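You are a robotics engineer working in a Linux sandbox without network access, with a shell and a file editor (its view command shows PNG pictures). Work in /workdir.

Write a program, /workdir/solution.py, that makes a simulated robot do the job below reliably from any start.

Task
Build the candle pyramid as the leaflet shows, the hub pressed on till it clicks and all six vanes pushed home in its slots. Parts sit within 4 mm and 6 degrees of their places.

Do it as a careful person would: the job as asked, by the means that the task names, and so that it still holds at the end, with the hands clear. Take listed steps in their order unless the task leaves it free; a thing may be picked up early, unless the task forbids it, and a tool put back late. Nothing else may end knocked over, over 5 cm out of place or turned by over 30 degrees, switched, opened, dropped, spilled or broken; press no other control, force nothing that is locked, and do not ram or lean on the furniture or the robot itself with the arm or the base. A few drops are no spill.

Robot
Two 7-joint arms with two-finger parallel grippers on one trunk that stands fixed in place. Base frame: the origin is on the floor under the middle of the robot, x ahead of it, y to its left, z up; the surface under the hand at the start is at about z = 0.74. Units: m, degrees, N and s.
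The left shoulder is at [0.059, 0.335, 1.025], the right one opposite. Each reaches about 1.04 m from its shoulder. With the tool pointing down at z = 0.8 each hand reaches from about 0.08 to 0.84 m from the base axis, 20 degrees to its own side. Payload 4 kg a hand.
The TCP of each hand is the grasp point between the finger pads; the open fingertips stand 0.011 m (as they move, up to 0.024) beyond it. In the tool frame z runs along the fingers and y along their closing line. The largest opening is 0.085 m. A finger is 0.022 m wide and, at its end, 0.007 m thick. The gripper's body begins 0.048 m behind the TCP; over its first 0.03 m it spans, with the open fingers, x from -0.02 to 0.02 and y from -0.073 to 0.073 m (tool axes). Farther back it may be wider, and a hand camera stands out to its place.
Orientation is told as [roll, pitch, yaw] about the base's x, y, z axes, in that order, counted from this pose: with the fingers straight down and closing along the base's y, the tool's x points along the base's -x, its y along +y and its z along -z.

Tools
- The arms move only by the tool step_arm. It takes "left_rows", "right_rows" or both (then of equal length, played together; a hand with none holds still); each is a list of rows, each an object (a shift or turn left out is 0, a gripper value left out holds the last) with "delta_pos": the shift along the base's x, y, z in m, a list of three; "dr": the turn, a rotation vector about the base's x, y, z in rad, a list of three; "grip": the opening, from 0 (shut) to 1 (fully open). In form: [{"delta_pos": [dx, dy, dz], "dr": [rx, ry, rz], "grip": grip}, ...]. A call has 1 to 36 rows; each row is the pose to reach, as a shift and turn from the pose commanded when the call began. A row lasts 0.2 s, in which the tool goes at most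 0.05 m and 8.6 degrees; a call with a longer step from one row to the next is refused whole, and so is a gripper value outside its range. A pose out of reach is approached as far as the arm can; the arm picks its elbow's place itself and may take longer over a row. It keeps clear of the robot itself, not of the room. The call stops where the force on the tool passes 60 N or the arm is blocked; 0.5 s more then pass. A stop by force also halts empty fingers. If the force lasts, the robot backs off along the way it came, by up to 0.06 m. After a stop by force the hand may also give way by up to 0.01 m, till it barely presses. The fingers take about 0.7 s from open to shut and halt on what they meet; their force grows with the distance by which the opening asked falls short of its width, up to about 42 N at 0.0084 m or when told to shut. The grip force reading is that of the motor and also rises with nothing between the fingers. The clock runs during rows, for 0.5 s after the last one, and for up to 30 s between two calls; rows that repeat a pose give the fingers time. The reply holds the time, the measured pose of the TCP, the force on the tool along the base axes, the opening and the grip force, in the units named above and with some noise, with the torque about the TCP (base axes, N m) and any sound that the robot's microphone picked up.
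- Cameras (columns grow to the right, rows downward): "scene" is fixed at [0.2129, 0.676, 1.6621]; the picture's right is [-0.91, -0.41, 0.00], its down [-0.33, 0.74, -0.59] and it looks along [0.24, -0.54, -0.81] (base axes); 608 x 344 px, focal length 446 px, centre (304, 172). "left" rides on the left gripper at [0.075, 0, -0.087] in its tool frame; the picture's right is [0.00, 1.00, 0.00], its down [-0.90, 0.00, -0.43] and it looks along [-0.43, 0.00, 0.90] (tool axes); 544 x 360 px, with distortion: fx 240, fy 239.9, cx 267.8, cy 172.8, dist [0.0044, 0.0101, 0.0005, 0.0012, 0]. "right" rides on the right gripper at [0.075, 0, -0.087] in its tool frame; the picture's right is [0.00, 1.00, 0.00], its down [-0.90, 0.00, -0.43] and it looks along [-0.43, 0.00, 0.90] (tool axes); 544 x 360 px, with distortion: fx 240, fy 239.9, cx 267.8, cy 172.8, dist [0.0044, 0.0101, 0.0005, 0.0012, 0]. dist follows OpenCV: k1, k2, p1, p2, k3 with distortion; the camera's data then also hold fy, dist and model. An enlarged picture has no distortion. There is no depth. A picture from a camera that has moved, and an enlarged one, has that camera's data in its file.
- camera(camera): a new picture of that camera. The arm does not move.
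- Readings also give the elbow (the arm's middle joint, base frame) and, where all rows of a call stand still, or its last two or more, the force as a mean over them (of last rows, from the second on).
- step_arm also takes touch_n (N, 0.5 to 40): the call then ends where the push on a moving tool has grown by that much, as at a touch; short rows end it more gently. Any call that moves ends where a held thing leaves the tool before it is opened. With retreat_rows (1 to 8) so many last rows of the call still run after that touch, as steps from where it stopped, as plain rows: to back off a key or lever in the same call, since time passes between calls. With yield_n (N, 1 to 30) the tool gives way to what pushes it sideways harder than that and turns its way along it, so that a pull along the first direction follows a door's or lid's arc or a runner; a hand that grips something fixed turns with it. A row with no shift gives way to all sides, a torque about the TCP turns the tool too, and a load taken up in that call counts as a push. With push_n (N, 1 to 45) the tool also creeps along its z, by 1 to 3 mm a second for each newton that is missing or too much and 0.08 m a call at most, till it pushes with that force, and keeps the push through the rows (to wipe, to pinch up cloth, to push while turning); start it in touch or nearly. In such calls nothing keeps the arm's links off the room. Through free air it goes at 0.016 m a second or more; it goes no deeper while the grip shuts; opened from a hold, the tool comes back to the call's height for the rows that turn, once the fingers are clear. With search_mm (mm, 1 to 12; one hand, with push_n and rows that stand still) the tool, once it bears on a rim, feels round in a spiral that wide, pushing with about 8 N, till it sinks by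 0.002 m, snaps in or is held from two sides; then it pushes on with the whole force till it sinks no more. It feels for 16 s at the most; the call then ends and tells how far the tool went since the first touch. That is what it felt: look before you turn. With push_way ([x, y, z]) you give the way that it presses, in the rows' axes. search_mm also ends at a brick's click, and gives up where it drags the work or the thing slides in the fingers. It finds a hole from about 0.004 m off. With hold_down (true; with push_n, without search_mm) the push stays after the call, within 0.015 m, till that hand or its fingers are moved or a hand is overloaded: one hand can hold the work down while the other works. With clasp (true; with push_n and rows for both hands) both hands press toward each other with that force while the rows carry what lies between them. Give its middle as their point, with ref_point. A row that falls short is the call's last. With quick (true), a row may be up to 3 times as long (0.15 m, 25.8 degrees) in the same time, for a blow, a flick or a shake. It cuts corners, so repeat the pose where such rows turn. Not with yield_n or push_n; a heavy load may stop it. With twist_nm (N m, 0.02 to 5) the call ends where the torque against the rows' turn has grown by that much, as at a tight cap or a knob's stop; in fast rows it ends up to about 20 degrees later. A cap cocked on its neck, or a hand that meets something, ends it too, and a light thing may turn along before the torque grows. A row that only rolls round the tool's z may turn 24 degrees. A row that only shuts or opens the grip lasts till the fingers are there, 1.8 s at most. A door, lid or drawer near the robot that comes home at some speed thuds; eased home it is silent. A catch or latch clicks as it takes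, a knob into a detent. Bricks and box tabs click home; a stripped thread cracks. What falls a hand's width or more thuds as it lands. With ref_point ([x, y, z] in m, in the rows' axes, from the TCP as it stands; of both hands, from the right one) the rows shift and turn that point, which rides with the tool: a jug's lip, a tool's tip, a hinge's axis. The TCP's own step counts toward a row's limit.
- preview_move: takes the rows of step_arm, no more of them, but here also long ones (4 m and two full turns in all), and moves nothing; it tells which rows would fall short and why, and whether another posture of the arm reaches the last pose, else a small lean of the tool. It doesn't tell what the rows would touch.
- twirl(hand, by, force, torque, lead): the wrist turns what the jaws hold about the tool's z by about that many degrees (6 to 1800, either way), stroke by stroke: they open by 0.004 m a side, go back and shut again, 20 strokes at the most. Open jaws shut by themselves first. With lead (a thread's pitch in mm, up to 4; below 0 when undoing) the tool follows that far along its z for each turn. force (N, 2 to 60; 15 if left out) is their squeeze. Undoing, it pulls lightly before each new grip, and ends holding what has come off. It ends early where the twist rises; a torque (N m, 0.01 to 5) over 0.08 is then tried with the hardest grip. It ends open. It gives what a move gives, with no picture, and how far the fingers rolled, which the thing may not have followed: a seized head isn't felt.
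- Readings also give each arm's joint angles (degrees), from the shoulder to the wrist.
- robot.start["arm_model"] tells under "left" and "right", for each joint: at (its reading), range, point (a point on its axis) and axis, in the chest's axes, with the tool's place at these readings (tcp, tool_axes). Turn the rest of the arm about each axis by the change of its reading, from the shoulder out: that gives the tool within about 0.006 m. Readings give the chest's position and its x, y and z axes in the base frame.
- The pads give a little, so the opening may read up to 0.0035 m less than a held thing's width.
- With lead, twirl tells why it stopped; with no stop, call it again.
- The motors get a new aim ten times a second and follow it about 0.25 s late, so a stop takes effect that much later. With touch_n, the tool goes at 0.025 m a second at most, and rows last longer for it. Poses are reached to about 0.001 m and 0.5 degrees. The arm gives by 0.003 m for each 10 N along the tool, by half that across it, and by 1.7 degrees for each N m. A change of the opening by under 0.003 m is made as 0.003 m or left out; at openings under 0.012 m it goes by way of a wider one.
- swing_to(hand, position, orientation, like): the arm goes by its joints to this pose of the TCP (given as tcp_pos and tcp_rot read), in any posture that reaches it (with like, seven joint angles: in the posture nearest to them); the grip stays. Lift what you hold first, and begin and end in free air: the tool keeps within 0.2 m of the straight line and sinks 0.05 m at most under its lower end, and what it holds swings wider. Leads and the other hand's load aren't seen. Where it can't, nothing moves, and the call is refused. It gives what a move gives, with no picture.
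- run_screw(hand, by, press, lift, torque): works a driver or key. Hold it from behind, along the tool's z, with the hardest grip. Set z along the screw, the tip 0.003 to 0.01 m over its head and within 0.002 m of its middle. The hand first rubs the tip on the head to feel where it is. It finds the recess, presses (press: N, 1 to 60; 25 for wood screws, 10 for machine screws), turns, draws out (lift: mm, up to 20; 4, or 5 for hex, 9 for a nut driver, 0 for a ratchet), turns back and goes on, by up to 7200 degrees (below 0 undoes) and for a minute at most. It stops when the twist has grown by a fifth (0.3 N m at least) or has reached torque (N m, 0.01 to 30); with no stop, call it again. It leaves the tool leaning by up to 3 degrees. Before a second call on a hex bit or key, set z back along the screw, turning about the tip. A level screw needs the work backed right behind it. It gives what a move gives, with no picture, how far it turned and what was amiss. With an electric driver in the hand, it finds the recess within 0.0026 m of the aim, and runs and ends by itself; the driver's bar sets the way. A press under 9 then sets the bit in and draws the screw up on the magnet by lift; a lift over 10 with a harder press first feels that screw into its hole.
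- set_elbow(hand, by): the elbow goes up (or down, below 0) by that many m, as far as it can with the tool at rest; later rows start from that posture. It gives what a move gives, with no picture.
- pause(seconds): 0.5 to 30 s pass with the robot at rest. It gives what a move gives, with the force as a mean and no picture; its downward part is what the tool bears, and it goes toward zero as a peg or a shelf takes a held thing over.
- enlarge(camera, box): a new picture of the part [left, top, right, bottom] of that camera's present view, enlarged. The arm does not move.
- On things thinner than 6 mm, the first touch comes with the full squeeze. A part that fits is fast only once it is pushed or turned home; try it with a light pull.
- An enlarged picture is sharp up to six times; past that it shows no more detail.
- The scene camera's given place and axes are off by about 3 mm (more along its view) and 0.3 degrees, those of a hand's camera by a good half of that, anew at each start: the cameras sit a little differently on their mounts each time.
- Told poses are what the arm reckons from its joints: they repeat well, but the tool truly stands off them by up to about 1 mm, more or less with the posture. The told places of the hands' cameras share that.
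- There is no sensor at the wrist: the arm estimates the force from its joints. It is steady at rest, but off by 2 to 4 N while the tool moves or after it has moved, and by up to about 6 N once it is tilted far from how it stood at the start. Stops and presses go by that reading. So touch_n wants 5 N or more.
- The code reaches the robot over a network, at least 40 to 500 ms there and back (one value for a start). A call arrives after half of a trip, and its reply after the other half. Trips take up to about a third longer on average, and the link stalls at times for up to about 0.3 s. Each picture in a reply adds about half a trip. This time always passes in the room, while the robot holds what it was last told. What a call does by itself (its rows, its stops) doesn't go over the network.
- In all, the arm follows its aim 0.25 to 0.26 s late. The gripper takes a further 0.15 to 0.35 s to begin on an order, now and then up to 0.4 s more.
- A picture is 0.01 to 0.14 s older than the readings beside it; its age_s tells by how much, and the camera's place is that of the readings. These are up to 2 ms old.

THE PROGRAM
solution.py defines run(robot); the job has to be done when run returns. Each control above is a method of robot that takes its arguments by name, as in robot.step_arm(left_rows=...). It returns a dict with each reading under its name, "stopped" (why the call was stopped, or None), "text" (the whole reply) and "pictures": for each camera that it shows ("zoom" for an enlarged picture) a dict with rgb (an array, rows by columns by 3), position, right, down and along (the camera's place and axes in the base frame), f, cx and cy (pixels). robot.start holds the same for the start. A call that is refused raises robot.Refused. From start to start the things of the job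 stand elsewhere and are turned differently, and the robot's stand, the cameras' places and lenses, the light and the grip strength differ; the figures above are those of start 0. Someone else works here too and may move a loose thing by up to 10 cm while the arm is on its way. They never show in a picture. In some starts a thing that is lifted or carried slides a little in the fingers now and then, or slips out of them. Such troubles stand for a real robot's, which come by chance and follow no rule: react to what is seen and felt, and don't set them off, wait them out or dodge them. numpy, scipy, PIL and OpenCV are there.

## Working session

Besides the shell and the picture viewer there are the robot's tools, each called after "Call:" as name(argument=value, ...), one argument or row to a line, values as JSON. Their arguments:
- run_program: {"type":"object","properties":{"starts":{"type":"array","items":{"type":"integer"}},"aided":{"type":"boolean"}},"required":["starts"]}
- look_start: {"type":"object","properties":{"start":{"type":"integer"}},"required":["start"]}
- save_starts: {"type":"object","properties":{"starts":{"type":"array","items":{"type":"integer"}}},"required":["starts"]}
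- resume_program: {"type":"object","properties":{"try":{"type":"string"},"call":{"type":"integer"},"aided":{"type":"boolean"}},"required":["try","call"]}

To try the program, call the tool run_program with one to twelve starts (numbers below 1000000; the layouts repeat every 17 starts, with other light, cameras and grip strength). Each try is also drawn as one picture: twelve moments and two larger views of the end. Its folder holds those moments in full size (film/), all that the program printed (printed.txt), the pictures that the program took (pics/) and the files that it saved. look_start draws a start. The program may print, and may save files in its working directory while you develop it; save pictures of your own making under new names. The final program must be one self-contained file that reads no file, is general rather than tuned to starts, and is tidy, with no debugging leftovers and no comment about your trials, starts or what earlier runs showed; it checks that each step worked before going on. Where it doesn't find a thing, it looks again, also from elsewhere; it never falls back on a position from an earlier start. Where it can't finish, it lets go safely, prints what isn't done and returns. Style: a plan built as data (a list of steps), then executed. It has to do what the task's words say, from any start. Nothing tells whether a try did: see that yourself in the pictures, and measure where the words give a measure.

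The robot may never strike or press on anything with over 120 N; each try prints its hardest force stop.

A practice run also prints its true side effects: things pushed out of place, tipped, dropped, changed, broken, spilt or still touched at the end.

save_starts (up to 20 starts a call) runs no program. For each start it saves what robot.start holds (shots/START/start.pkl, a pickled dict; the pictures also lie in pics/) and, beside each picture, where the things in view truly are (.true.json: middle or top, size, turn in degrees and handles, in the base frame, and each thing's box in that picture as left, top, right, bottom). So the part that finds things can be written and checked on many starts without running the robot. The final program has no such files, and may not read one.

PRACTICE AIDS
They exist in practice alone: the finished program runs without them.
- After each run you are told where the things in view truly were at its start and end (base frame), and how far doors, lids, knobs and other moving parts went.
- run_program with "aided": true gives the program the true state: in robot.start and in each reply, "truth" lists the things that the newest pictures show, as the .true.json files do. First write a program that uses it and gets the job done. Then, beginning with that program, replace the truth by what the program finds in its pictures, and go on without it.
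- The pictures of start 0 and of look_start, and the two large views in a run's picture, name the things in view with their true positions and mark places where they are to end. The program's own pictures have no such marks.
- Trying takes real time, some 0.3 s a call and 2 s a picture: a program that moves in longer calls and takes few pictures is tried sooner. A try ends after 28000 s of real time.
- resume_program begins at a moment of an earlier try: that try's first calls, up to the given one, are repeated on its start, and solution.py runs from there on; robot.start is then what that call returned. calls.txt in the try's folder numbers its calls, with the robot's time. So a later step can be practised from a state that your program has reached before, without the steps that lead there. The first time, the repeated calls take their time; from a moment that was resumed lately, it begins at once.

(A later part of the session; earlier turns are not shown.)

```bash
cd /workdir && cat src/s1_geometry.py src/s2_shapes.py
```

```text
"""Builds the candle pyramid in the order of its leaflet.

Every part has a shape model. Parts are found by colour in the pictures of the hand cameras and
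measured by fitting the edges of their models to enlarged pictures. Grasps and arm paths are chosen
against a collision model of all that was seen, and every step is checked by feel and by sight.
Lengths are in metres and angles in degrees, but the shape tables are in millimetres.
"""
import collections
import itertools

import cv2
import numpy as np
from scipy.spatial.distance import cdist
from scipy.spatial.transform import Rotation

MM = 0.001
TABLE = 0.74
TRAY_TOP = TABLE + 0.015
UP = np.array([0.0, 0.0, 1.0])

cv2.setNumThreads(1)


class Trouble(Exception):
    """Something did not work as it should have."""


# ---------------------------------------------------------------- poses (4 x 4 matrices)

def shift(x=0.0, y=0.0, z=0.0):
    pose = np.eye(4)
    pose[:3, 3] = x, y, z
    return pose


def spin(vector):
    """The turn by a rotation vector in radians."""
    pose = np.eye(4)
    pose[:3, :3] = cv2.Rodrigues(np.array(vector, float))[0]
    return pose


def turn(axis, degrees):
    return spin(np.eye(3)["xyz".index(axis)] * np.radians(degrees))


def inverse(pose):
    back = np.eye(4)
    back[:3, :3] = pose[:3, :3].T
    back[:3, 3] = -pose[:3, :3].T @ pose[:3, 3]
    return back


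def carry(pose, points):
    return np.asarray(points, float) @ pose[:3, :3].T + pose[:3, 3]


def unit(vectors):
    vectors = np.asarray(vectors, float)
    return vectors / np.maximum(np.linalg.norm(vectors, axis=-1, keepdims=True), 1e-12)


def length(vector):
    return float(np.linalg.norm(vector))


def angle(a, b):
    return float(np.degrees(np.arccos(np.clip(unit(a) @ unit(b), -1, 1))))


def heading(vector):
    return float(np.degrees(np.arctan2(vector[1], vector[0])))


def wrapped(degrees, period=360.0):
    return (degrees + period / 2) % period - period / 2


def between(a, b):
    """The shift and the rotation vector, in base axes, that lead from pose a to pose b."""
    return b[:3, 3] - a[:3, 3], Rotation.from_matrix(b[:3, :3] @ a[:3, :3].T).as_rotvec()


def moved(pose, by, rotation=(0, 0, 0)):
    """The pose shifted along the base axes and turned about its own origin."""
    result = pose.copy()
    result[:3, :3] = spin(rotation)[:3, :3] @ pose[:3, :3]
    result[:3, 3] += by
    return result


def blend(a, b, share):
    by, rotation = between(a, b)
    return moved(a, by * share, rotation * share)


def aligned(pose, axis):
    """The pose turned the shortest way so that its z lies along the axis."""
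    normal = np.cross(pose[:3, 2], axis)
    return moved(pose, 0.0, unit(normal) * np.radians(angle(pose[:3, 2], axis)))


def upright(x, y, z, yaw=0.0):
    return shift(x, y, z) @ turn("z", yaw)


FINGERS_DOWN = turn("y", 180)


# ---------------------------------------------------------------- solids

def ring(radius, count, first=0.0):
    return [(radius * np.cos(a), radius * np.sin(a)) for a in np.radians(first + np.arange(count) * 360 / count)]


class Lathe:
    """A turned solid about z. The profile lists (z, radius), bores are further circles on it."""

    def __init__(self, colour, profile, at=(0, 0), bores=(), smooth=()):
        self.colour = colour
        self.z, self.r = np.array(profile, float).T * MM
        self.at = np.array([*at, 0.0]) * MM
        self.middle = self.at + [0, 0, (self.z[0] + self.z[-1]) / 2]
        self.reach = float(np.hypot(self.r, self.z - self.middle[2]).max())
        self.outline = np.array([(self.z[0], 0), *zip(self.z, self.r), (self.z[-1], 0)])
        self.run = np.diff(self.outline, axis=0)
        self.normal = unit(self.run[:, ::-1] * [-1, 1])
        bend = np.sum(self.normal[1:] * self.normal[:-1], axis=1)
        self.sharp = (bend < 0.85) & ~np.isin(np.round(self.z / MM, 3), smooth)
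        self.bores = np.array(bores, float).reshape(-1, 2) * MM
        self.corners = self.at + [(x, y, z) for z, r in zip(self.z, self.r) for x, y in ring(r, 16)]

    def edges(self, eye, spacing):
        """Points and tangents of the rims and of the outline as seen from the eye."""
        ex, ey, ez = eye - self.at
        away, toward = max(np.hypot(ex, ey), 1e-6), np.arctan2(ey, ex)
        points, tangents = [], []
        for i, (z, r) in enumerate([*zip(self.z, self.r), *self.bores]):
            phi = toward + np.linspace(0, 2 * np.pi, max(12, int(2 * np.pi * r / spacing)), endpoint=False)
            if i < len(self.z):
                facing = [nz * (ez - z) + nr * (away * np.cos(phi - toward) - r) > 0
                          for nz, nr in self.normal[i:i + 2]]
                phi = phi[facing[0] | facing[1] if self.sharp[i] else facing[0] ^ facing[1]]
            points.append(np.c_[r * np.cos(phi), r * np.sin(phi), np.full(len(phi), z)])
            tangents.append(np.c_[-np.sin(phi), np.cos(phi), np.zeros(len(phi))])
        for (z, r), (dz, dr), (nz, nr) in zip(self.outline, self.run, self.normal):
            cosine = (r - nz / nr * (ez - z)) / away if nr > 1e-6 else 2.0
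            if abs(cosine) < 1:
                count = max(1, int(np.hypot(dz, dr) / spacing))
                share = (np.arange(count)[:, None] + 0.5) / count
                for phi in toward + np.arccos(cosine) * np.array([-1, 1]):
                    out = np.array([np.cos(phi), np.sin(phi), 0])
                    points.append(out * r + UP * z + share * (out * dr + UP * dz))
                    tangents.append(np.tile(unit(out * dr + UP * dz), (count, 1)))
        return np.concatenate(points) + self.at, np.concatenate(tangents)

    def hides(self, points, eye, skin):
        """Which of the points the solid hides from the eye."""
        start, ray = points - self.at, eye - points
        rise = np.where(np.abs(ray[:, 2:]) < 1e-9, 1e-9, ray[:, 2:])
        levels = np.clip(self.z, self.z[0] + 2e-4, self.z[-1] - 2e-4)
        nearest = -np.sum(start[:, :2] * ray[:, :2], axis=1) / np.maximum(np.sum(ray[:, :2] ** 2, axis=1), 1e-12)
        share = np.c_[(levels - 1e-4 - start[:, 2:]) / rise, (levels + 1e-4 - start[:, 2:]) / rise, nearest]
        x, y, z = (start[:, k:k + 1] + share * ray[:, k:k + 1] for k in range(3))
        inside = np.hypot(x, y) < np.interp(z, self.z, self.r, left=-1, right=-1) + skin
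        return np.any(inside & (share > 0.002) & (share < 1), axis=1)

    def distance(self, points):
        local = points - self.at
        z, r = local[:, 2], np.hypot(local[:, 0], local[:, 1])
        offset = np.c_[z, r][:, None] - self.outline[:-1]
        share = np.clip(np.sum(offset * self.run, axis=2) / np.sum(self.run ** 2, axis=1), 0, 1)
        gap = np.sqrt(np.sum((offset - share[..., None] * self.run) ** 2, axis=2).min(axis=1))
        return np.where(r < np.interp(z, self.z, self.r, left=-1, right=-1), -gap, gap)

    def surface(self, spacing):
        """Evenly spread points of the surface with their normals."""
        areas = np.hypot(*self.run.T) * (self.outline[1:, 1] + self.outline[:-1, 1]) * np.pi
        count = max(8, int(areas.sum() / spacing ** 2))
        place = np.interp((np.arange(count) + 0.5) / count, np.r_[0, np.cumsum(areas)] / areas.sum(),
                          np.arange(len(self.outline)))
        piece, phi = place.astype(int), np.arange(count) * np.pi * (3 - np.sqrt(5))
        first, last = self.outline[piece, 1], self.outline[piece + 1, 1]
        r = np.sqrt(first ** 2 + (place - piece) * (last ** 2 - first ** 2))
        z = self.outline[piece, 0] + (place - piece) * self.run[piece, 0]
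        out = np.c_[np.cos(phi), np.sin(phi), np.zeros(count)]
        return (self.at + out * r[:, None] + UP * z[:, None],
                out * self.normal[piece, 1:] + UP * self.normal[piece, :1])


class Prism:
    """A convex polygon, listed anticlockwise, drawn out between two heights in a frame of its own."""

    def __init__(self, colour, polygon, heights, frame=np.eye(4)):
        self.colour = colour
        polygon, (low, high) = np.array(polygon, float) * MM, np.array(heights, float) * MM
        n = len(polygon)
        self.corners = carry(frame, np.r_[np.c_[polygon, np.full(n, low)], np.c_[polygon, np.full(n, high)]])
        side = np.roll(polygon, -1, axis=0) - polygon
        self.normal = np.r_[unit(np.c_[side[:, 1], -side[:, 0], np.zeros(n)]), [-UP, UP]] @ frame[:3, :3].T
        self.level = np.sum(self.normal * self.corners[[*range(n), 0, n]], axis=1)
        self.faces = [[i, (i + 1) % n, (i + 1) % n + n, i + n] for i in range(n)]
        self.faces += [list(range(n)), list(range(n, 2 * n))]
        self.lines = [line for i in range(n) for line in (
            (i, (i + 1) % n, i, n), (i + n, (i + 1) % n + n, i, n + 1), (i, i + n, i, (i - 1) % n))]
        self.middle = (self.corners.min(axis=0) + self.corners.max(axis=0)) / 2
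        self.reach = float(np.linalg.norm(self.corners - self.middle, axis=1).max())

    def edges(self, eye, spacing):
        facing = self.normal @ eye > self.level
        points, tangents = [np.zeros((0, 3))], [np.zeros((0, 3))]
        for a, b, one, other in self.lines:
            sharp = self.normal[one] @ self.normal[other] < 0.5
            if facing[one] != facing[other] or (sharp and facing[one]):
                run = self.corners[b] - self.corners[a]
                count = max(1, int(length(run) / spacing))
                points.append(self.corners[a] + (np.arange(count)[:, None] + 0.5) / count * run)
                tangents.append(np.tile(unit(run), (count, 1)))
        return np.concatenate(points), np.concatenate(tangents)

    def hides(self, points, eye, skin):
        room, rate = self.level + skin - points @ self.normal.T, (eye - points) @ self.normal.T
        share = room / np.where(np.abs(rate) < 1e-12, 1e-12, rate)
        enter = np.where(rate < 0, share, 0.002).max(axis=1)
        return np.maximum(enter, 0.002) < np.minimum(np.where(rate >= 0, share, 1).min(axis=1), 1)

    def distance(self, points):
        return (points @ self.normal.T - self.level).max(axis=1)

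    def surface(self, spacing):
        points, normals = [], []
        for face, normal in zip(self.faces, self.normal):
            for k in range(1, len(face) - 1):
                a, b, c = self.corners[[face[0], face[k], face[k + 1]]]
                count = int(round(length(np.cross(b - a, c - a)) / 2 / spacing ** 2))
                out = np.sqrt((np.arange(count)[:, None] + 0.5) / max(count, 1))
                across = (np.arange(count)[:, None] * 0.618 + 0.5) % 1
                points.append(a + out * (b - a + across * (c - b)))
                normals.append(np.tile(normal, (count, 1)))
        return np.concatenate(points), np.concatenate(normals)


def block(colour, x, y, z, frame=np.eye(4)):
    return Prism(colour, [(x[0], y[0]), (x[1], y[0]), (x[1], y[1]), (x[0], y[1])], z, frame)


class Shape:
    """Solids that make up one thing. Marks are flat figures on it that give edges alone."""

    def __init__(self, solids, marks=()):
        self.solids, self.marks = solids, marks
        self.corners = np.concatenate([solid.corners for solid in solids])
        self.middle = (self.corners.min(axis=0) + self.corners.max(axis=0)) / 2
        self.reach = float(np.linalg.norm(self.corners - self.middle, axis=1).max())
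        self.samples = {}

    def edges(self, eye, spacing):
        """The points, tangents and colours of the edges that the thing itself leaves in view."""
        found = [(*solid.edges(eye, spacing), solid) for solid in (*self.solids, *self.marks)]
        points, tangents = (np.concatenate([part[k] for part in found]) for k in range(2))
        colours = np.concatenate([np.full(len(part[0]), part[2].colour, dtype=object) for part in found])
        inward = np.concatenate([np.sign(part[2].middle[2] - part[0][:, 2]) for part in found])
        owner = np.concatenate([np.full(len(part[0]), i) for i, part in enumerate(found)])
        seen = ~self.hides(points, eye, -2e-4)
        for i, solid in enumerate(self.solids if len(self.solids) > 1 else ()):
            check = seen & (owner != i) & (owner < len(self.solids))
            seen[check] = solid.distance(points[check] + 4e-4 * inward[check, None] * UP) > -1e-4
        return points[seen], tangents[seen], colours[seen]

    def hides(self, points, eye, skin):
        hidden, sight = np.zeros(len(points), bool), unit(points - eye)
        for solid in self.solids:
            offset = solid.middle - eye
            near = ~hidden & (offset @ offset - (sight @ offset) ** 2 < (solid.reach + abs(skin)) ** 2)
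            if near.any():
                hidden[near] = solid.hides(points[near], eye, skin)
        return hidden

    def distance(self, points):
        return np.min([solid.distance(points) for solid in self.solids], axis=0)

    def surface(self, spacing):
        """Points, normals and colours of the outer surface."""
        if spacing not in self.samples:
            found = [(*solid.surface(spacing), solid.colour) for solid in self.solids]
            points, normals = (np.concatenate([part[k] for part in found]) for k in range(2))
            colours = np.concatenate([np.full(len(part[0]), part[2], dtype=object) for part in found])
            outer = self.distance(points + 2e-4 * normals) > 0
            self.samples[spacing] = points[outer], normals[outer], colours[outer]
        return self.samples[spacing]


# ---------------------------------------------------------------- the parts of the kit

def mirrored(half):
    return [(x, -y) for x, y in half] + half[::-1]


def socket(colour, low, high, radius, mouth, at):
    return Lathe(colour, [(low, radius), (high, radius)], at, bores=[(high, mouth)])


def slot_frame(index):
    """A slot of the hub: x points out of it and y along its slanted width."""
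    return turn("z", 60 * index) @ shift(HUB_RADIUS * MM, 0, SLOT_HEIGHT * MM) @ turn("x", SLOT_SLANT)


BASE_TOP, BEARING_TOP, POST_SOCKET_TOP, CUP_TOP = 16.0, 36.0, 30.0, 34.0
POST_CIRCLE, CUP_CIRCLE, FIGURE_CIRCLE = 68.0, 89.0, 30.0
DISC_LOW, DISC_TOP, FIGURE_SOCKET_TOP, SHAFT_TOP = 18.0, 24.0, 34.0, 208.5
HUB_RADIUS, HUB_TOP, KNOB_TOP, SLOT_HEIGHT, SLOT_SLANT = 31.5, 24.0, 48.0, 14.0, 45.0
PEG, TENON, TANG, POST_LENGTH, CROSS_TOP = 9.0, 12.0, 20.0, 176.0, 11.0
POST_ROW, VANE_RACKS = (-96, -32, 32, 96), list(itertools.product((-31, -156), (-97, -144, -191)))
POST_END = [(0, 2.2), (3, 4), (TENON, 4), (TENON, 8.5), (26, 8.5), (29, 6.2), (36, 8.5), (40, 8.5), (47, 7)]

SHAPES = {
    "base": Shape(
        [Lathe("wood", [(0, 110), (BASE_TOP - 3, 110), (BASE_TOP, 108.4)]),
         socket("brass", BASE_TOP, BEARING_TOP, 11, 4.3, (0, 0))]
        + [socket("beech", BASE_TOP, POST_SOCKET_TOP, 11.5, 5.5, at) for at in ring(POST_CIRCLE, 4)]
        + [Lathe("brass", [(BASE_TOP, 15.6), (BASE_TOP + 2, 15.6), (BASE_TOP + 2, 10.2), (CUP_TOP, 10.2)], at,
                 bores=[(CUP_TOP, 8.3)]) for at in ring(CUP_CIRCLE, 4, 45)]),
    "turntable": Shape(
        [Lathe("fir", [(DISC_LOW, 49.7), (DISC_TOP, 49.7)]),
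         Lathe("steel", [(0, 1.6), (2, 2.95), (SHAFT_TOP - 2, 2.95), (SHAFT_TOP, 1.6)])]
        + [socket("fir", DISC_TOP, FIGURE_SOCKET_TOP, 11, 4.25, at) for at in ring(FIGURE_CIRCLE, 2)]),
    "tree": Shape(
        [Lathe("leaf", [(33, 7), (40, 14), (49, 16), (59, 13), (65, 4)], smooth=(40, 49, 59, 65)),
         Lathe("bark", [(PEG, 7), (33, 7)]),
         Lathe("beech", [(0, 2), (1.5, 3), (PEG, 3)])]),
    "skep": Shape(
        [Lathe("straw", [(PEG, 15), (13, 15), (17, 14), (25, 13.3), (30, 12.5), (35, 11), (38, 9), (41, 7.5), (44, 4)],
               smooth=(44,)),
         Lathe("beech", [(0, 2), (1.5, 3), (PEG, 3)])]),
    "post": Shape([Lathe("beech", POST_END + [(POST_LENGTH - z, r) for z, r in POST_END[::-1]])]),
    "candle": Shape([Lathe("wax", [(0, 5.7), (1.7, 7), (63, 7), (70, 2.5)], smooth=(63,))]),
    "cross": Shape(
        [block("red", (-59, 59), (-8, 8), (0, CROSS_TOP), turn("z", yaw)) for yaw in (0, 90)]
        + [Lathe("red", [(0, 15), (CROSS_TOP, 15)], bores=[(CROSS_TOP, 6), (0, 6)])]
        + [Lathe("red", [(0, 11.5), (CROSS_TOP, 11.5)], at, bores=[(CROSS_TOP, 6.2), (0, 6.2)])
           for at in ring(POST_CIRCLE, 4)]),
    "hub": Shape(
        [Lathe("maple", [(0, HUB_RADIUS - 1), (1, HUB_RADIUS), (HUB_TOP - 1, HUB_RADIUS), (HUB_TOP, HUB_RADIUS - 1)]),
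         Lathe("red", [(HUB_TOP, 8), (40, 8), (46, 4.5), (KNOB_TOP, 1.5)], smooth=(40, 46, KNOB_TOP))],
        [block("slot", (-0.1, 0.1), (-5.5, 5.5), (-1.8, 1.8), slot_frame(k)) for k in range(6)]),
    "vane": Shape(
        [Prism("veneer", mirrored([(TANG, 11), (95, 24), (103.5, 18), (107, 7.5)]), (-1.5, 1.5)),
         Prism("veneer", mirrored([(0, 2.5), (3, 5), (TANG + 1, 5)]), (-1.5, 1.5))]),
    "post tray": Shape(
        [block("wood", (-135, 135), (-130, 167), (-15, 0))]
        + [Lathe("wood", [(0, radius), (height, radius)], (x, y)) for x, y, radius, height in
           [(x, 0, 11.5, 13) for x in POST_ROW] + [(x, -85, 12, 9) for x in POST_ROW]
           + [(-71, 104, 16.5, 17), (29, 104, 10, 10), (99, 104, 10, 10)]]),
    "vane tray": Shape(
        [block("wood", (-175, 92), (-210, 88), (-15, 0))]
        + [block("wood", (x - 3.5, x + 3.5), (-14, 14), (0, 10)) for x in (-35, 35)]
        + [block("wood", (x + 24, x + 94), (y + side - 2.5, y + side + 2.5), (0, 9))
           for x, y in VANE_RACKS for side in (-4.5, 4.5)]),
    "leaflet": Shape([Prism("paper", [(0, 0), (200, 0), (148.5, 257)], (-210, 210), turn("x", 90))]),
}

# The leaflet is told by its white margin and the table round it.
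LEAFLET_FACE = turn("y", -60)
LEAFLET_MARGIN = Shape(
    [block("paper", (0, 20), (-210, 210), (0, 0.1), LEAFLET_FACE), block("table", (-25, 0), (-235, 235), (0, 0.1))]
    + [block("paper", (20, 200), y, (0, 0.1), LEAFLET_FACE) for y in ((-210, -190), (190, 210))]
    + [block("table", (0, 120), y, (0, 0.1), LEAFLET_FACE) for y in ((-235, -210), (210, 235))])

# What each tray keeps, and where.
KEPT = {
    "post tray": [("post", shift(x * MM, 0, MM)) for x in POST_ROW]
    + [("candle", shift(x * MM, -85 * MM, 0)) for x in POST_ROW],
    "vane tray": [("cross", shift(0, 0, 10 * MM))]
    + [("vane", shift(x * MM, y * MM, 7.5 * MM) @ turn("y", -9.8) @ turn("x", 90)) for x, y in VANE_RACKS],
}

# The tilts about y at which a loose part comes to rest.
RESTS = {"turntable": (0, 18, 36, 105), "tree": (0, 78), "skep": (0, 98), "post": (0, 90), "candle": (0, 90),
         "cross": (0,), "hub": (0, 90, 135), "vane": (0,)}

# Round parts with sockets or slots: after how many degrees they repeat, and how many turns to try.
TURNS = {"turntable": (180, 10), "hub": (60, 6)}


# ---------------------------------------------------------------- the hand, in the tool's frame

WIDEST = 0.085


def fingertip(opening):
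    """How far the fingertips stand beyond the TCP."""
    return np.sqrt(0.0575 ** 2 - (opening / 2 - 0.0057) ** 2) - 0.033


def hand_shape(opening):
    """The fingers and the palm, as far as the hand's own camera sees them."""
    y, z = opening / 2 / MM, fingertip(opening) / MM
    sides = [[(y, z - 38), (y + 7, z - 38), (y + 7, z), (y, z)],
             [(y + 7, z - 38), (y + 14, z - 38), (y + 14, z - 8), (y + 7, z - 4)],
             [(7, -78), (20, -84), (y + 13, z - 52), (y + 13, z - 38), (y + 1, z - 38)],
             [(25, -88), (66, -88), (y + 32, z - 52), (y + 13, z - 38), (y + 8, z - 50)]]
    side_view = turn("z", 90) @ turn("x", 90)
    solids = [block("hand", (-32, 32), (-40, 40), (-140, -70)), block("hand", (-21, 21), (-18, 18), (-70, -56))]
    for yaw in (0, 180):
        for polygon, half in zip(sides, (11, 8, 20, 14)):
            solids.append(Prism("hand", polygon, (-half, half), turn("z", yaw) @ side_view))
    return Shape(solids)
```

```bash
cd /workdir && cat src/s3_fit.py src/s4_search.py
```

```text
# ---------------------------------------------------------------- measuring by edges

MOUNTING = [1.5, 1.5, 2.5], [0.2, 0.2, 0.2]


class Thing:
    """Something on the table: its kind, its pose, what carries it, and whether it has been built in."""

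    def __init__(self, kind, pose, shape=None, host=None):
        self.kind, self.pose, self.shape, self.host = kind, pose, shape or SHAPES[kind], host
        self.built, self.sure = False, True

    def middle(self):
        return carry(self.pose, self.shape.middle)

    def corners(self):
        return carry(self.pose, self.shape.corners)


def camera_pose(picture):
    axes = np.column_stack([picture[name] for name in ("right", "down", "along")])
    return moved(np.eye(4), picture["position"], Rotation.from_matrix(axes).as_rotvec())


def hidden(points, eye, things):
    """Which of the points lie behind one of the things."""
    behind, sight = np.zeros(len(points), bool), unit(points - eye)
    for thing in things:
        offset = thing.middle() - eye
        near = ~behind & (offset @ offset - (sight @ offset) ** 2 < thing.shape.reach ** 2)
        if near.any():
            back, skin = inverse(thing.pose), 4e-4 * (thing.kind == "hand")
            behind[near] = thing.shape.hides(carry(back, points[near] - sight[near] * 0.002), carry(back, eye), skin)
    return behind


class View:
    """An enlarged picture together with the camera that took it and the hand that carried that."""

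    def __init__(self, picture, side, correction, tool, opening):
        self.told = camera_pose(picture)
        self.camera = self.told @ correction
        self.f, self.centre = picture["f"], np.array([picture["cx"], picture["cy"]]) - 0.5
        self.rgb = np.asarray(picture["rgb"], np.uint8)
        self.size = np.array(self.rgb.shape[1::-1])
        self.side, self.opening, self.hand = side, opening, Thing("hand", tool, hand_shape(opening))

    def project(self, points):
        """The pixels and the depths of points of the base frame."""
        local = (points - self.camera[:3, 3]) @ self.camera[:3, :3]
        depth = np.maximum(local[..., 2], 1e-3)
        return self.centre + self.f * local[..., :2] / depth[..., None], depth

    def on_level(self, pixels, z):
        """Where the rays of the pixels meet a level."""
        rays = np.c_[(pixels - self.centre) / self.f, np.ones(len(pixels))] @ self.camera[:3, :3].T
        return self.camera[:3, 3] + rays * ((z - self.camera[2, 3]) / np.minimum(rays[:, 2:], -1e-3))

    def contains(self, pixels, border):
        return np.all((pixels >= border) & (pixels <= self.size - 1 - border), axis=-1)


def sample(image, pixels):
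    flat = pixels.reshape(-1, pixels.shape[-2], 2).astype(np.float32)
    values = cv2.remap(image, flat, None, cv2.INTER_LINEAR, borderMode=cv2.BORDER_REPLICATE)
    return values.reshape(pixels.shape[:-1] + image.shape[2:])


class Scan:
    """The edge strengths that a view shows across the edges of a shape, within some reach of them."""

    STEPS = 16

    def __init__(self, view, shape, pose, others, reach):
        eye = carry(inverse(pose), view.camera[:3, 3])
        pixel = length(eye - shape.middle) / view.f
        local, tangents, _ = shape.edges(eye, max(5 * pixel, shape.reach / 45))
        points, tangents = carry(pose, local), tangents @ pose[:3, :3].T
        pixels, depth = view.project(points)
        along = view.project(points + 1e-4 * tangents)[0] - pixels
        keep = view.contains(pixels, 3) & (np.linalg.norm(along, axis=1) * depth / view.f > 2e-5)
        keep[keep] = ~hidden(points[keep], view.camera[:3, 3], [view.hand, *others])
        self.points, self.pixels, depth, along = points[keep], pixels[keep], depth[keep], unit(along[keep])
        self.across = along[:, ::-1] * [-1, 1]
        flat = (self.pixels - view.centre) / view.f
        self.normals = np.c_[self.across, -np.sum(self.across * flat, axis=1)] @ view.camera[:3, :3].T
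        stride = np.maximum(reach / self.STEPS * view.f / depth, 0.4)
        self.step = stride * depth / view.f
        self.strength = np.zeros((len(depth), 2 * self.STEPS + 1), np.float32)
        if len(depth):
            blur = max(0.8, 0.6 * float(np.median(stride)))
            image = cv2.GaussianBlur(np.log(view.rgb.astype(np.float32) + 25), (0, 0), blur)
            offsets = np.arange(-self.STEPS, self.STEPS + 1) * stride[:, None]
            line = self.pixels[:, None] + offsets[..., None] * self.across[:, None]
            half = (blur * self.across)[:, None]
            change = sum(sample(image, line + k * along[:, None] + half) - sample(image, line + k * along[:, None] - half)
                         for k in (-2, 0, 2)) / 3
            grey = change.mean(axis=2, keepdims=True)
            self.strength = np.sqrt(grey[..., 0] ** 2 + 4 * np.mean((change - grey) ** 2, axis=2))
            self.strength *= view.contains(line, 1)

    def peaks(self):
        """For each step of each line the offset of the edge that is there, and its worth from 0 to 1."""
        before, here, after = self.strength[:, :-2], self.strength[:, 1:-1], self.strength[:, 2:]
        fine = 0.5 * (before - after) / np.minimum(before - 2 * here + after, -1e-9)
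        offsets = (np.arange(1 - self.STEPS, self.STEPS) + np.clip(fine, -0.5, 0.5)) * self.step[:, None]
        worth = np.maximum(here - 0.025, 0)
        return offsets, np.where((here >= before) & (here > after), worth / (worth + 0.08), 0)


class Match:
    """The result of a fit: the pose, the share of its edges that were seen, and how sure it is."""

    def __init__(self, pose, quality, count, covariance):
        self.pose, self.quality, self.count, self.covariance = pose, quality, count, covariance


def freedom(shifts, turns, frame=np.eye(4)):
    """How a pose may err: by shifts (mm) along and turns (degrees) about the axes of a frame.

    The columns are the twists about the base's origin for one standard deviation of each.
    """
    axes, origin = frame[:3, :3], frame[:3, 3]
    sliding = np.r_[axes * np.array(shifts) * MM, np.zeros((3, 3))]
    turning = np.r_[np.cross(origin, axes.T).T, axes] * np.radians(turns)
    return np.c_[sliding, turning]


def twisted(pose, twist, centre):
    """The pose after a twist about the base's origin, carried out about a point near the thing."""
    return shift(*(centre + twist[:3] + np.cross(twist[3:], centre))) @ spin(twist[3:]) @ shift(*-centre) @ pose


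def best_guess(scans, slopes, rng):
    """The errors, in standard deviations, that put the most edges of a model on edges of the pictures."""
    offsets, worth = (np.concatenate(part) for part in zip(*(scan.peaks() for scan in scans)))
    step = np.concatenate([scan.step for scan in scans])
    chosen = rng.permutation(len(step))[:260]
    offsets, worth, step, slopes = offsets[chosen], worth[chosen], step[chosen], slopes[chosen]
    grid = np.arange(-4 * Scan.STEPS, 4 * Scan.STEPS + 1) / 2
    apart = (grid[None, :, None] - (offsets / step[:, None])[:, None]).astype(np.float32) ** 2
    rows, tries = np.arange(len(step)), rng.normal(size=(900, slopes.shape[1])) * 1.3
    for width in (2.5, 1.8, 1.3, 1.0, 0.7):
        table = np.max(worth[:, None].astype(np.float32) * np.exp(-apart / (2 * width ** 2)), axis=2)
        index = np.clip(np.rint(2 * (tries @ slopes.T) / step + 4 * Scan.STEPS), 0, len(grid) - 1).astype(int)
        score = table[rows, index].mean(axis=1) - 0.002 * np.sum(tries ** 2, axis=1)
        elite = tries[np.argsort(-score)[:40]]
        spread = elite[rng.integers(40, size=600)] - elite[rng.integers(40, size=600)]
        tries = np.r_[elite, elite[rng.integers(12, size=600)] + 0.5 * spread]
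    return elite[0]


def edge_equations(scans, slopes, error, width):
    """The distance from each model edge to its likeliest picture edge, with a weight."""
    offsets, worth = (np.concatenate(part) for part in zip(*(scan.peaks() for scan in scans)))
    step = np.concatenate([scan.step for scan in scans])
    width = np.maximum(width, 1.5 * step)
    misses = offsets - (slopes @ error)[:, None]
    likely = worth / (1 + (misses / width[:, None]) ** 2) ** 2
    rows, best = np.arange(len(step)), likely.argmax(axis=1)
    return misses[rows, best], likely[rows, best], width


def fit(shape, pose, views, loose, others=(), reach=0.005):
    """Fits the edges of a shape to the views, starting at a pose that may err as `loose` says."""
    rng, total, centre = np.random.default_rng(0), np.zeros(loose.shape[1]), carry(pose, shape.middle)
    start, prior = pose, np.eye(loose.shape[1])
    reaches = [reach] * (reach > 0.0035) + [min(reach, 0.003), 0.0012]
    for stage, span in enumerate(reaches):
        scans = [Scan(view, shape, pose, others, span) for view in views]
        points, normals = (np.concatenate([getattr(scan, name) for scan in scans]) for name in ("points", "normals"))
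        if len(points) < 15:
            return Match(start, 0.0, len(points), loose @ loose.T)
        slopes = np.c_[normals, np.cross(points, normals)] @ loose
        error = best_guess(scans, slopes, rng) if stage == 0 and span > 0.0015 else np.zeros_like(total)
        for width in span * np.array([0.25, 0.25, 0.18, 0.18, 0.14, 0.14]):
            misses, weights, widths = edge_equations(scans, slopes, error, width)
            trust = weights / widths ** 2 * min(1.0, 60 / len(points))
            information = slopes.T @ (slopes * trust[:, None]) + prior
            error += np.linalg.solve(information, slopes.T @ (trust * misses) - (total + error))
        total += error
        pose = twisted(start, loose @ total, centre)
    return Match(pose, float(np.mean(np.minimum(weights / 0.5, 1))), len(points), loose @ np.linalg.inv(information) @ loose.T)


def mounting_errors(base, views):
    """The base's pose and each camera's error on its mount, from views of the base per hand."""
    errors = {side: np.eye(4) for side in views}
    for reach in (0.007, 0.003):
        information, pull = np.eye(6 + 6 * len(views)), np.zeros(6 + 6 * len(views))
        standing = freedom([5, 5, 1], [0.1, 0.1, 2], base)
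        for k, side in enumerate(views):
            own = slice(6 + 6 * k, 12 + 6 * k)
            so_far = np.concatenate(between(np.eye(4), errors[side]))
            pull[own] = -so_far / np.diag(freedom(*MOUNTING))
            for view in views[side]:
                view.camera = view.told @ errors[side]
                match = fit(SHAPES["base"], base, [view], freedom([2.5] * 3, [0.6, 0.6, 1], base), reach=reach)
                if match.quality > 0.3:
                    by, rotation = between(base, match.pose)
                    slopes = np.zeros((6, len(pull)))
                    slopes[:, :6] = standing
                    slopes[:, own] = -freedom(*MOUNTING, view.camera)
                    posture = freedom([0.3] * 3, [0.03] * 3, view.camera)
                    trust = slopes.T @ np.linalg.inv(match.covariance + posture @ posture.T)
                    information += trust @ slopes
                    pull += trust @ np.r_[by - np.cross(rotation, base[:3, 3]), rotation]
        solution = np.linalg.solve(information, pull).reshape(-1, 6)
        base = twisted(base, standing @ solution[0], base[:3, 3])
        for side, error in zip(views, solution[1:]):
            errors[side] = errors[side] @ moved(np.eye(4), *np.split(freedom(*MOUNTING) @ error, 2))
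    for side in views:
        for view in views[side]:
            view.camera = view.told @ errors[side]
    return base, errors


# ---------------------------------------------------------------- finding by colour

# Mean and spread of hue (from yellow toward red), chroma and log brightness, once the table is a standard green.
TABLE_GREEN = np.array([125.0, 145.0, 105.0])
COLOURS = {
    "table": ((-23.5, 0.34, 4.95), (4.5, 0.045, 0.28)),
    "wood": ((40.5, 0.44, 4.55), (4.5, 0.07, 0.36)),
    "paper": ((0.0, 0.05, 5.45), (60.0, 0.06, 0.2)),
    "red": ((79.0, 0.88, 4.3), (4.5, 0.18, 0.4)),
    "wax": ((18.0, 1.0, 5.0), (4.0, 0.22, 0.4)),
    "brass": ((16.0, 0.75, 5.0), (7.0, 0.35, 0.45)),
    "beech": ((27.0, 0.55, 5.0), (4.0, 0.16, 0.37)),
    "maple": ((24.0, 0.48, 5.1), (4.0, 0.12, 0.35)),
    "veneer": ((17.0, 0.28, 5.15), (5.5, 0.16, 0.4)),
    "straw": ((14.0, 0.8, 5.2), (3.5, 0.13, 0.3)),
    "leaf": ((-24.0, 0.87, 5.0), (6.0, 0.14, 0.35)),
    "fir": ((-42.0, 0.62, 4.55), (4.0, 0.13, 0.3)),
}


def white_balance(views):
    """The gains that turn the table in these views into the standard green."""
    pixels = np.concatenate([view.rgb[::4, ::4].reshape(-1, 3) for view in views]).astype(float)
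    green = (pixels[:, 1] ** 2 > 1.25 * pixels[:, 0] * pixels[:, 2]) & (pixels[:, 1] > np.maximum(pixels[:, 0], 60))
    return TABLE_GREEN / np.median(pixels[green], axis=0) if green.sum() > 100 else np.ones(3)


def covered(view, things):
    """The pixels that the hand and the things take up, apart from the dark wood that parts lie on."""
    mask = np.zeros(view.rgb.shape[:2], np.uint8)
    for thing in [view.hand, *things]:
        for solid in thing.shape.solids:
            pixels, depth = view.project(carry(thing.pose, solid.corners))
            if solid.colour != "wood" and (depth > 0.01).sum() > 2:
                cv2.fillConvexPoly(mask, cv2.convexHull(np.rint(pixels[depth > 0.01]).astype(np.int32)), 1)
    return cv2.dilate(mask, np.ones((5, 5), np.uint8)) > 0


def evidence(view, gains, colours, things):
    """Per colour a map from -1 (something else) over 0 (hidden, or a known thing) to 1, framed by zeros."""
    logs = np.log(cv2.GaussianBlur(view.rgb, (0, 0), 0.7).astype(np.float32) * gains.astype(np.float32) + 10)
    redness, yellowness = logs[..., 0] - logs[..., 1], logs[..., 1] - logs[..., 2]
    features = np.degrees(np.arctan2(redness, yellowness)), np.hypot(redness, yellowness), logs[..., 1]

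    def likelihood(colour):
        return sum(-0.5 * ((feature - mean) / spread) ** 2 - float(np.log(spread))
                   for feature, mean, spread in zip(features, *COLOURS[colour]))

    ground = {name: likelihood(name) for name in ("table", "wood")}
    seen, maps = ~covered(view, things), []
    for colour in colours:
        rival = np.max([value for name, value in ground.items() if name != colour], axis=0).clip(-4.0)
        maps.append(np.pad(np.clip((likelihood(colour) - rival) / 2, -1, 1) * seen, 1))
    return np.maximum(maps, np.max(maps, axis=0).clip(None, 0)).astype(np.float32)


class Pattern:
    """The coloured surface of one or more shapes, as a few weighted points."""

    def __init__(self, members, rng):
        found = [(shape.surface(min(0.008, shape.reach / 14)), pose) for shape, pose in members]
        points = np.concatenate([carry(pose, part[0]) for part, pose in found])
        normals = np.concatenate([part[1] @ pose[:3, :3].T for part, pose in found])
        colours = np.concatenate([part[2] for part, _ in found])
        self.colours = [name for name in COLOURS if np.sum(colours == name) > 12]
        groups = [rng.permutation(np.flatnonzero(colours == name))[:200 // len(self.colours)] for name in self.colours]
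        chosen = np.concatenate(groups)
        self.points, self.normals = points[chosen].astype(np.float32), normals[chosen].astype(np.float32)
        self.colour = np.repeat(np.arange(len(groups)), [len(group) for group in groups])

    def scores(self, poses, views, maps, every=1):
        """For each pose how much of the views bears it out, above all in its weakest colour."""
        points, normals, colour = self.points[::every], self.normals[::every], self.colour[::every]
        weights, total = np.eye(len(self.colours), dtype=np.float32)[colour], 0.0
        for view, table in zip(views, maps):
            seen = (inverse(view.camera) @ poses).astype(np.float32)
            place = [seen[:, k, :3] @ points.T + seen[:, k, 3:] for k in range(3)]
            depth = np.maximum(place[2], 0.05)
            area = -sum(place[k] * (seen[:, k, :3] @ normals.T) for k in range(3)) / depth ** 3
            u, v = (np.clip(flat / depth * float(view.f) + float(centre) + 1.5, 0, size + 1).astype(np.int32)
                    for flat, centre, size in zip(place, view.centre, view.size))
            total = total + (table[colour, v, u] * area.clip(0)) @ weights * (view.camera[2, 3] - TABLE) ** 2
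        total = total / weights.sum(axis=0)
        return 2 * (total.min(axis=1) + total.mean(axis=1))


def spins(vectors):
    poses = np.tile(np.eye(4), (len(vectors), 1, 1))
    poses[:, :3, :3] = Rotation.from_rotvec(vectors).as_matrix()
    return poses


def search(kind, views, gains, known):
    """Poses at which the colours of the views suggest a thing of this kind, with their scores, best first."""
    rng, shape, loose = np.random.default_rng(len(views)), SHAPES[kind], kind in RESTS
    look = LEAFLET_MARGIN if kind == "leaflet" else shape
    pattern = Pattern([(look, np.eye(4))] + [(SHAPES[name], pose) for name, pose in KEPT.get(kind, ())], rng)
    maps = [evidence(view, gains[view.side], pattern.colours, known) for view in views]

    def settled(poses, lift):
        lowest = (poses[:, 2, :3] @ shape.corners.T).min(axis=1) + poses[:, 2, 3]
        poses[:, 2, 3] += TABLE + np.clip(lift(lowest - TABLE), 0, (TRAY_TOP - TABLE + MM) * loose) - lowest
        return poses

    # Each guess puts a point of the pattern on the ray of a pixel that has its colour.
    guesses = []
    for view, table in zip(views, maps):
        for colour in range(len(pattern.colours)):
            pixels = np.argwhere(table[colour] > 0.5)[:, ::-1] - 1
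            count = min(len(pixels), 5000 // len(views) // len(pattern.colours))
            if count:
                tilts, yaws, rolls = np.radians(rng.choice(RESTS.get(kind, (0,)), count)), *rng.uniform(0, 7, (2, count))
                poses = spins(yaws[:, None] * UP) @ spins(tilts[:, None] * [0, 1, 0]) @ spins(rolls[:, None] * UP)
                poses = settled(poses, lambda height: rng.choice([0, TRAY_TOP - TABLE], len(height)))
                anchors = pattern.points[rng.choice(np.flatnonzero(pattern.colour == colour), count)]
                anchors = (poses[:, :3, :3] @ anchors[..., None])[..., 0] + poses[:, :3, 3]
                poses[:, :3, 3] += view.on_level(pixels[rng.choice(len(pixels), count)], anchors[:, 2:]) - anchors
                guesses.append(poses[on_table(poses[:, :3, 3])])
    if not sum(len(poses) for poses in guesses):
        return []
    poses = np.concatenate(guesses)
    poses = poses[np.argsort(-pattern.scores(poses, views, maps, every=4))[:32]]

    # Each of the best guesses then climbs by itself.
    for size in np.geomspace(1.0, 0.08, 16):
        draws = rng.normal(size=(len(poses), 10, 6)) * size * (np.arange(10) > 0)[:, None]
        draws = (draws * (rng.random(draws.shape) < 0.6)).reshape(-1, 6)
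        children = np.repeat(poses, 10, axis=0)
        middles = children[:, :3, :3] @ shape.middle + children[:, :3, 3]
        children = spins(draws[:, 3:] * [0.2 * loose, 0.2 * loose, 0.35]) @ children
        children[:, :3, 3] = middles - children[:, :3, :3] @ shape.middle + draws[:, :3] * min(0.25 * shape.reach, 0.03)
        children = settled(children, lambda height: height)
        scores = (pattern.scores(children, views, maps) * on_table(middles)).reshape(-1, 10)
        poses, scores = children[10 * np.arange(len(poses)) + scores.argmax(axis=1)], scores.max(axis=1)
        if size < 0.4:
            order = np.argsort(-scores)[:16]
            poses, scores = poses[order], scores[order]
    return [(pose, score) for pose, score in zip(poses, scores) if score > max(0.3, 0.7 * scores[0])]


def on_table(points):
    return (points[..., 0] > 0.2) & (points[..., 0] < 0.92) & (np.abs(points[..., 1]) < 0.69)


def standing(pose, shape, level):
    """The pose raised or lowered till its lowest point is at that level."""
    return moved(pose, UP * (level - carry(pose, shape.corners)[:, 2].min()))


def fit_turned(kind, pose, views, loose, others, reach):
    """The best fit among the turns about its own axis that tell the thing's sockets or slots apart."""
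    shape, (period, count) = SHAPES[kind], TURNS.get(kind, (360, 1))
    match = fit(shape, pose, views, loose(pose), others, reach)
    tries = [match.pose @ turn("z", period * k / count) for k in range(1, count)]
    fits = [fit(shape, pose, views, loose(pose), others, 0.003) for pose in tries]
    return max([match] + fits, key=lambda match: match.quality)


def identify(kind, guesses, views, others):
    """The best edge fit of a loose part near the guessed poses, in any of the ways it can rest."""
    shape = SHAPES[kind]

    def loose(pose):
        return freedom([2.5] * 3, [5] * 3, pose @ shift(*shape.middle))

    tries = []
    for pose in guesses:
        if all(angle(pose[:3, 2], other[:3, 2]) > 8 or length(pose[:3, 3] - other[:3, 3]) > 0.005 for other in tries):
            tries.append(pose)
    tries, middle = tries[:5], carry(guesses[0], shape.middle)
    if shape.reach < 0.05:
        for tilt in RESTS[kind]:
            for yaw in range(0, 360, 24 if tilt else 360):
                pose = turn("z", yaw) @ turn("y", tilt)
                poses = [standing(moved(pose, middle - carry(pose, shape.middle)), shape, level)
                         for level in (TABLE, TRAY_TOP)]
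                tries.append(min(poses, key=lambda pose: abs(carry(pose, shape.middle)[2] - middle[2])))
    best = max((fit(shape, pose, views, loose(pose), others, 0.006) for pose in tries), key=lambda match: match.quality)
    return fit_turned(kind, best.pose, views, loose, others, 0.005)
```

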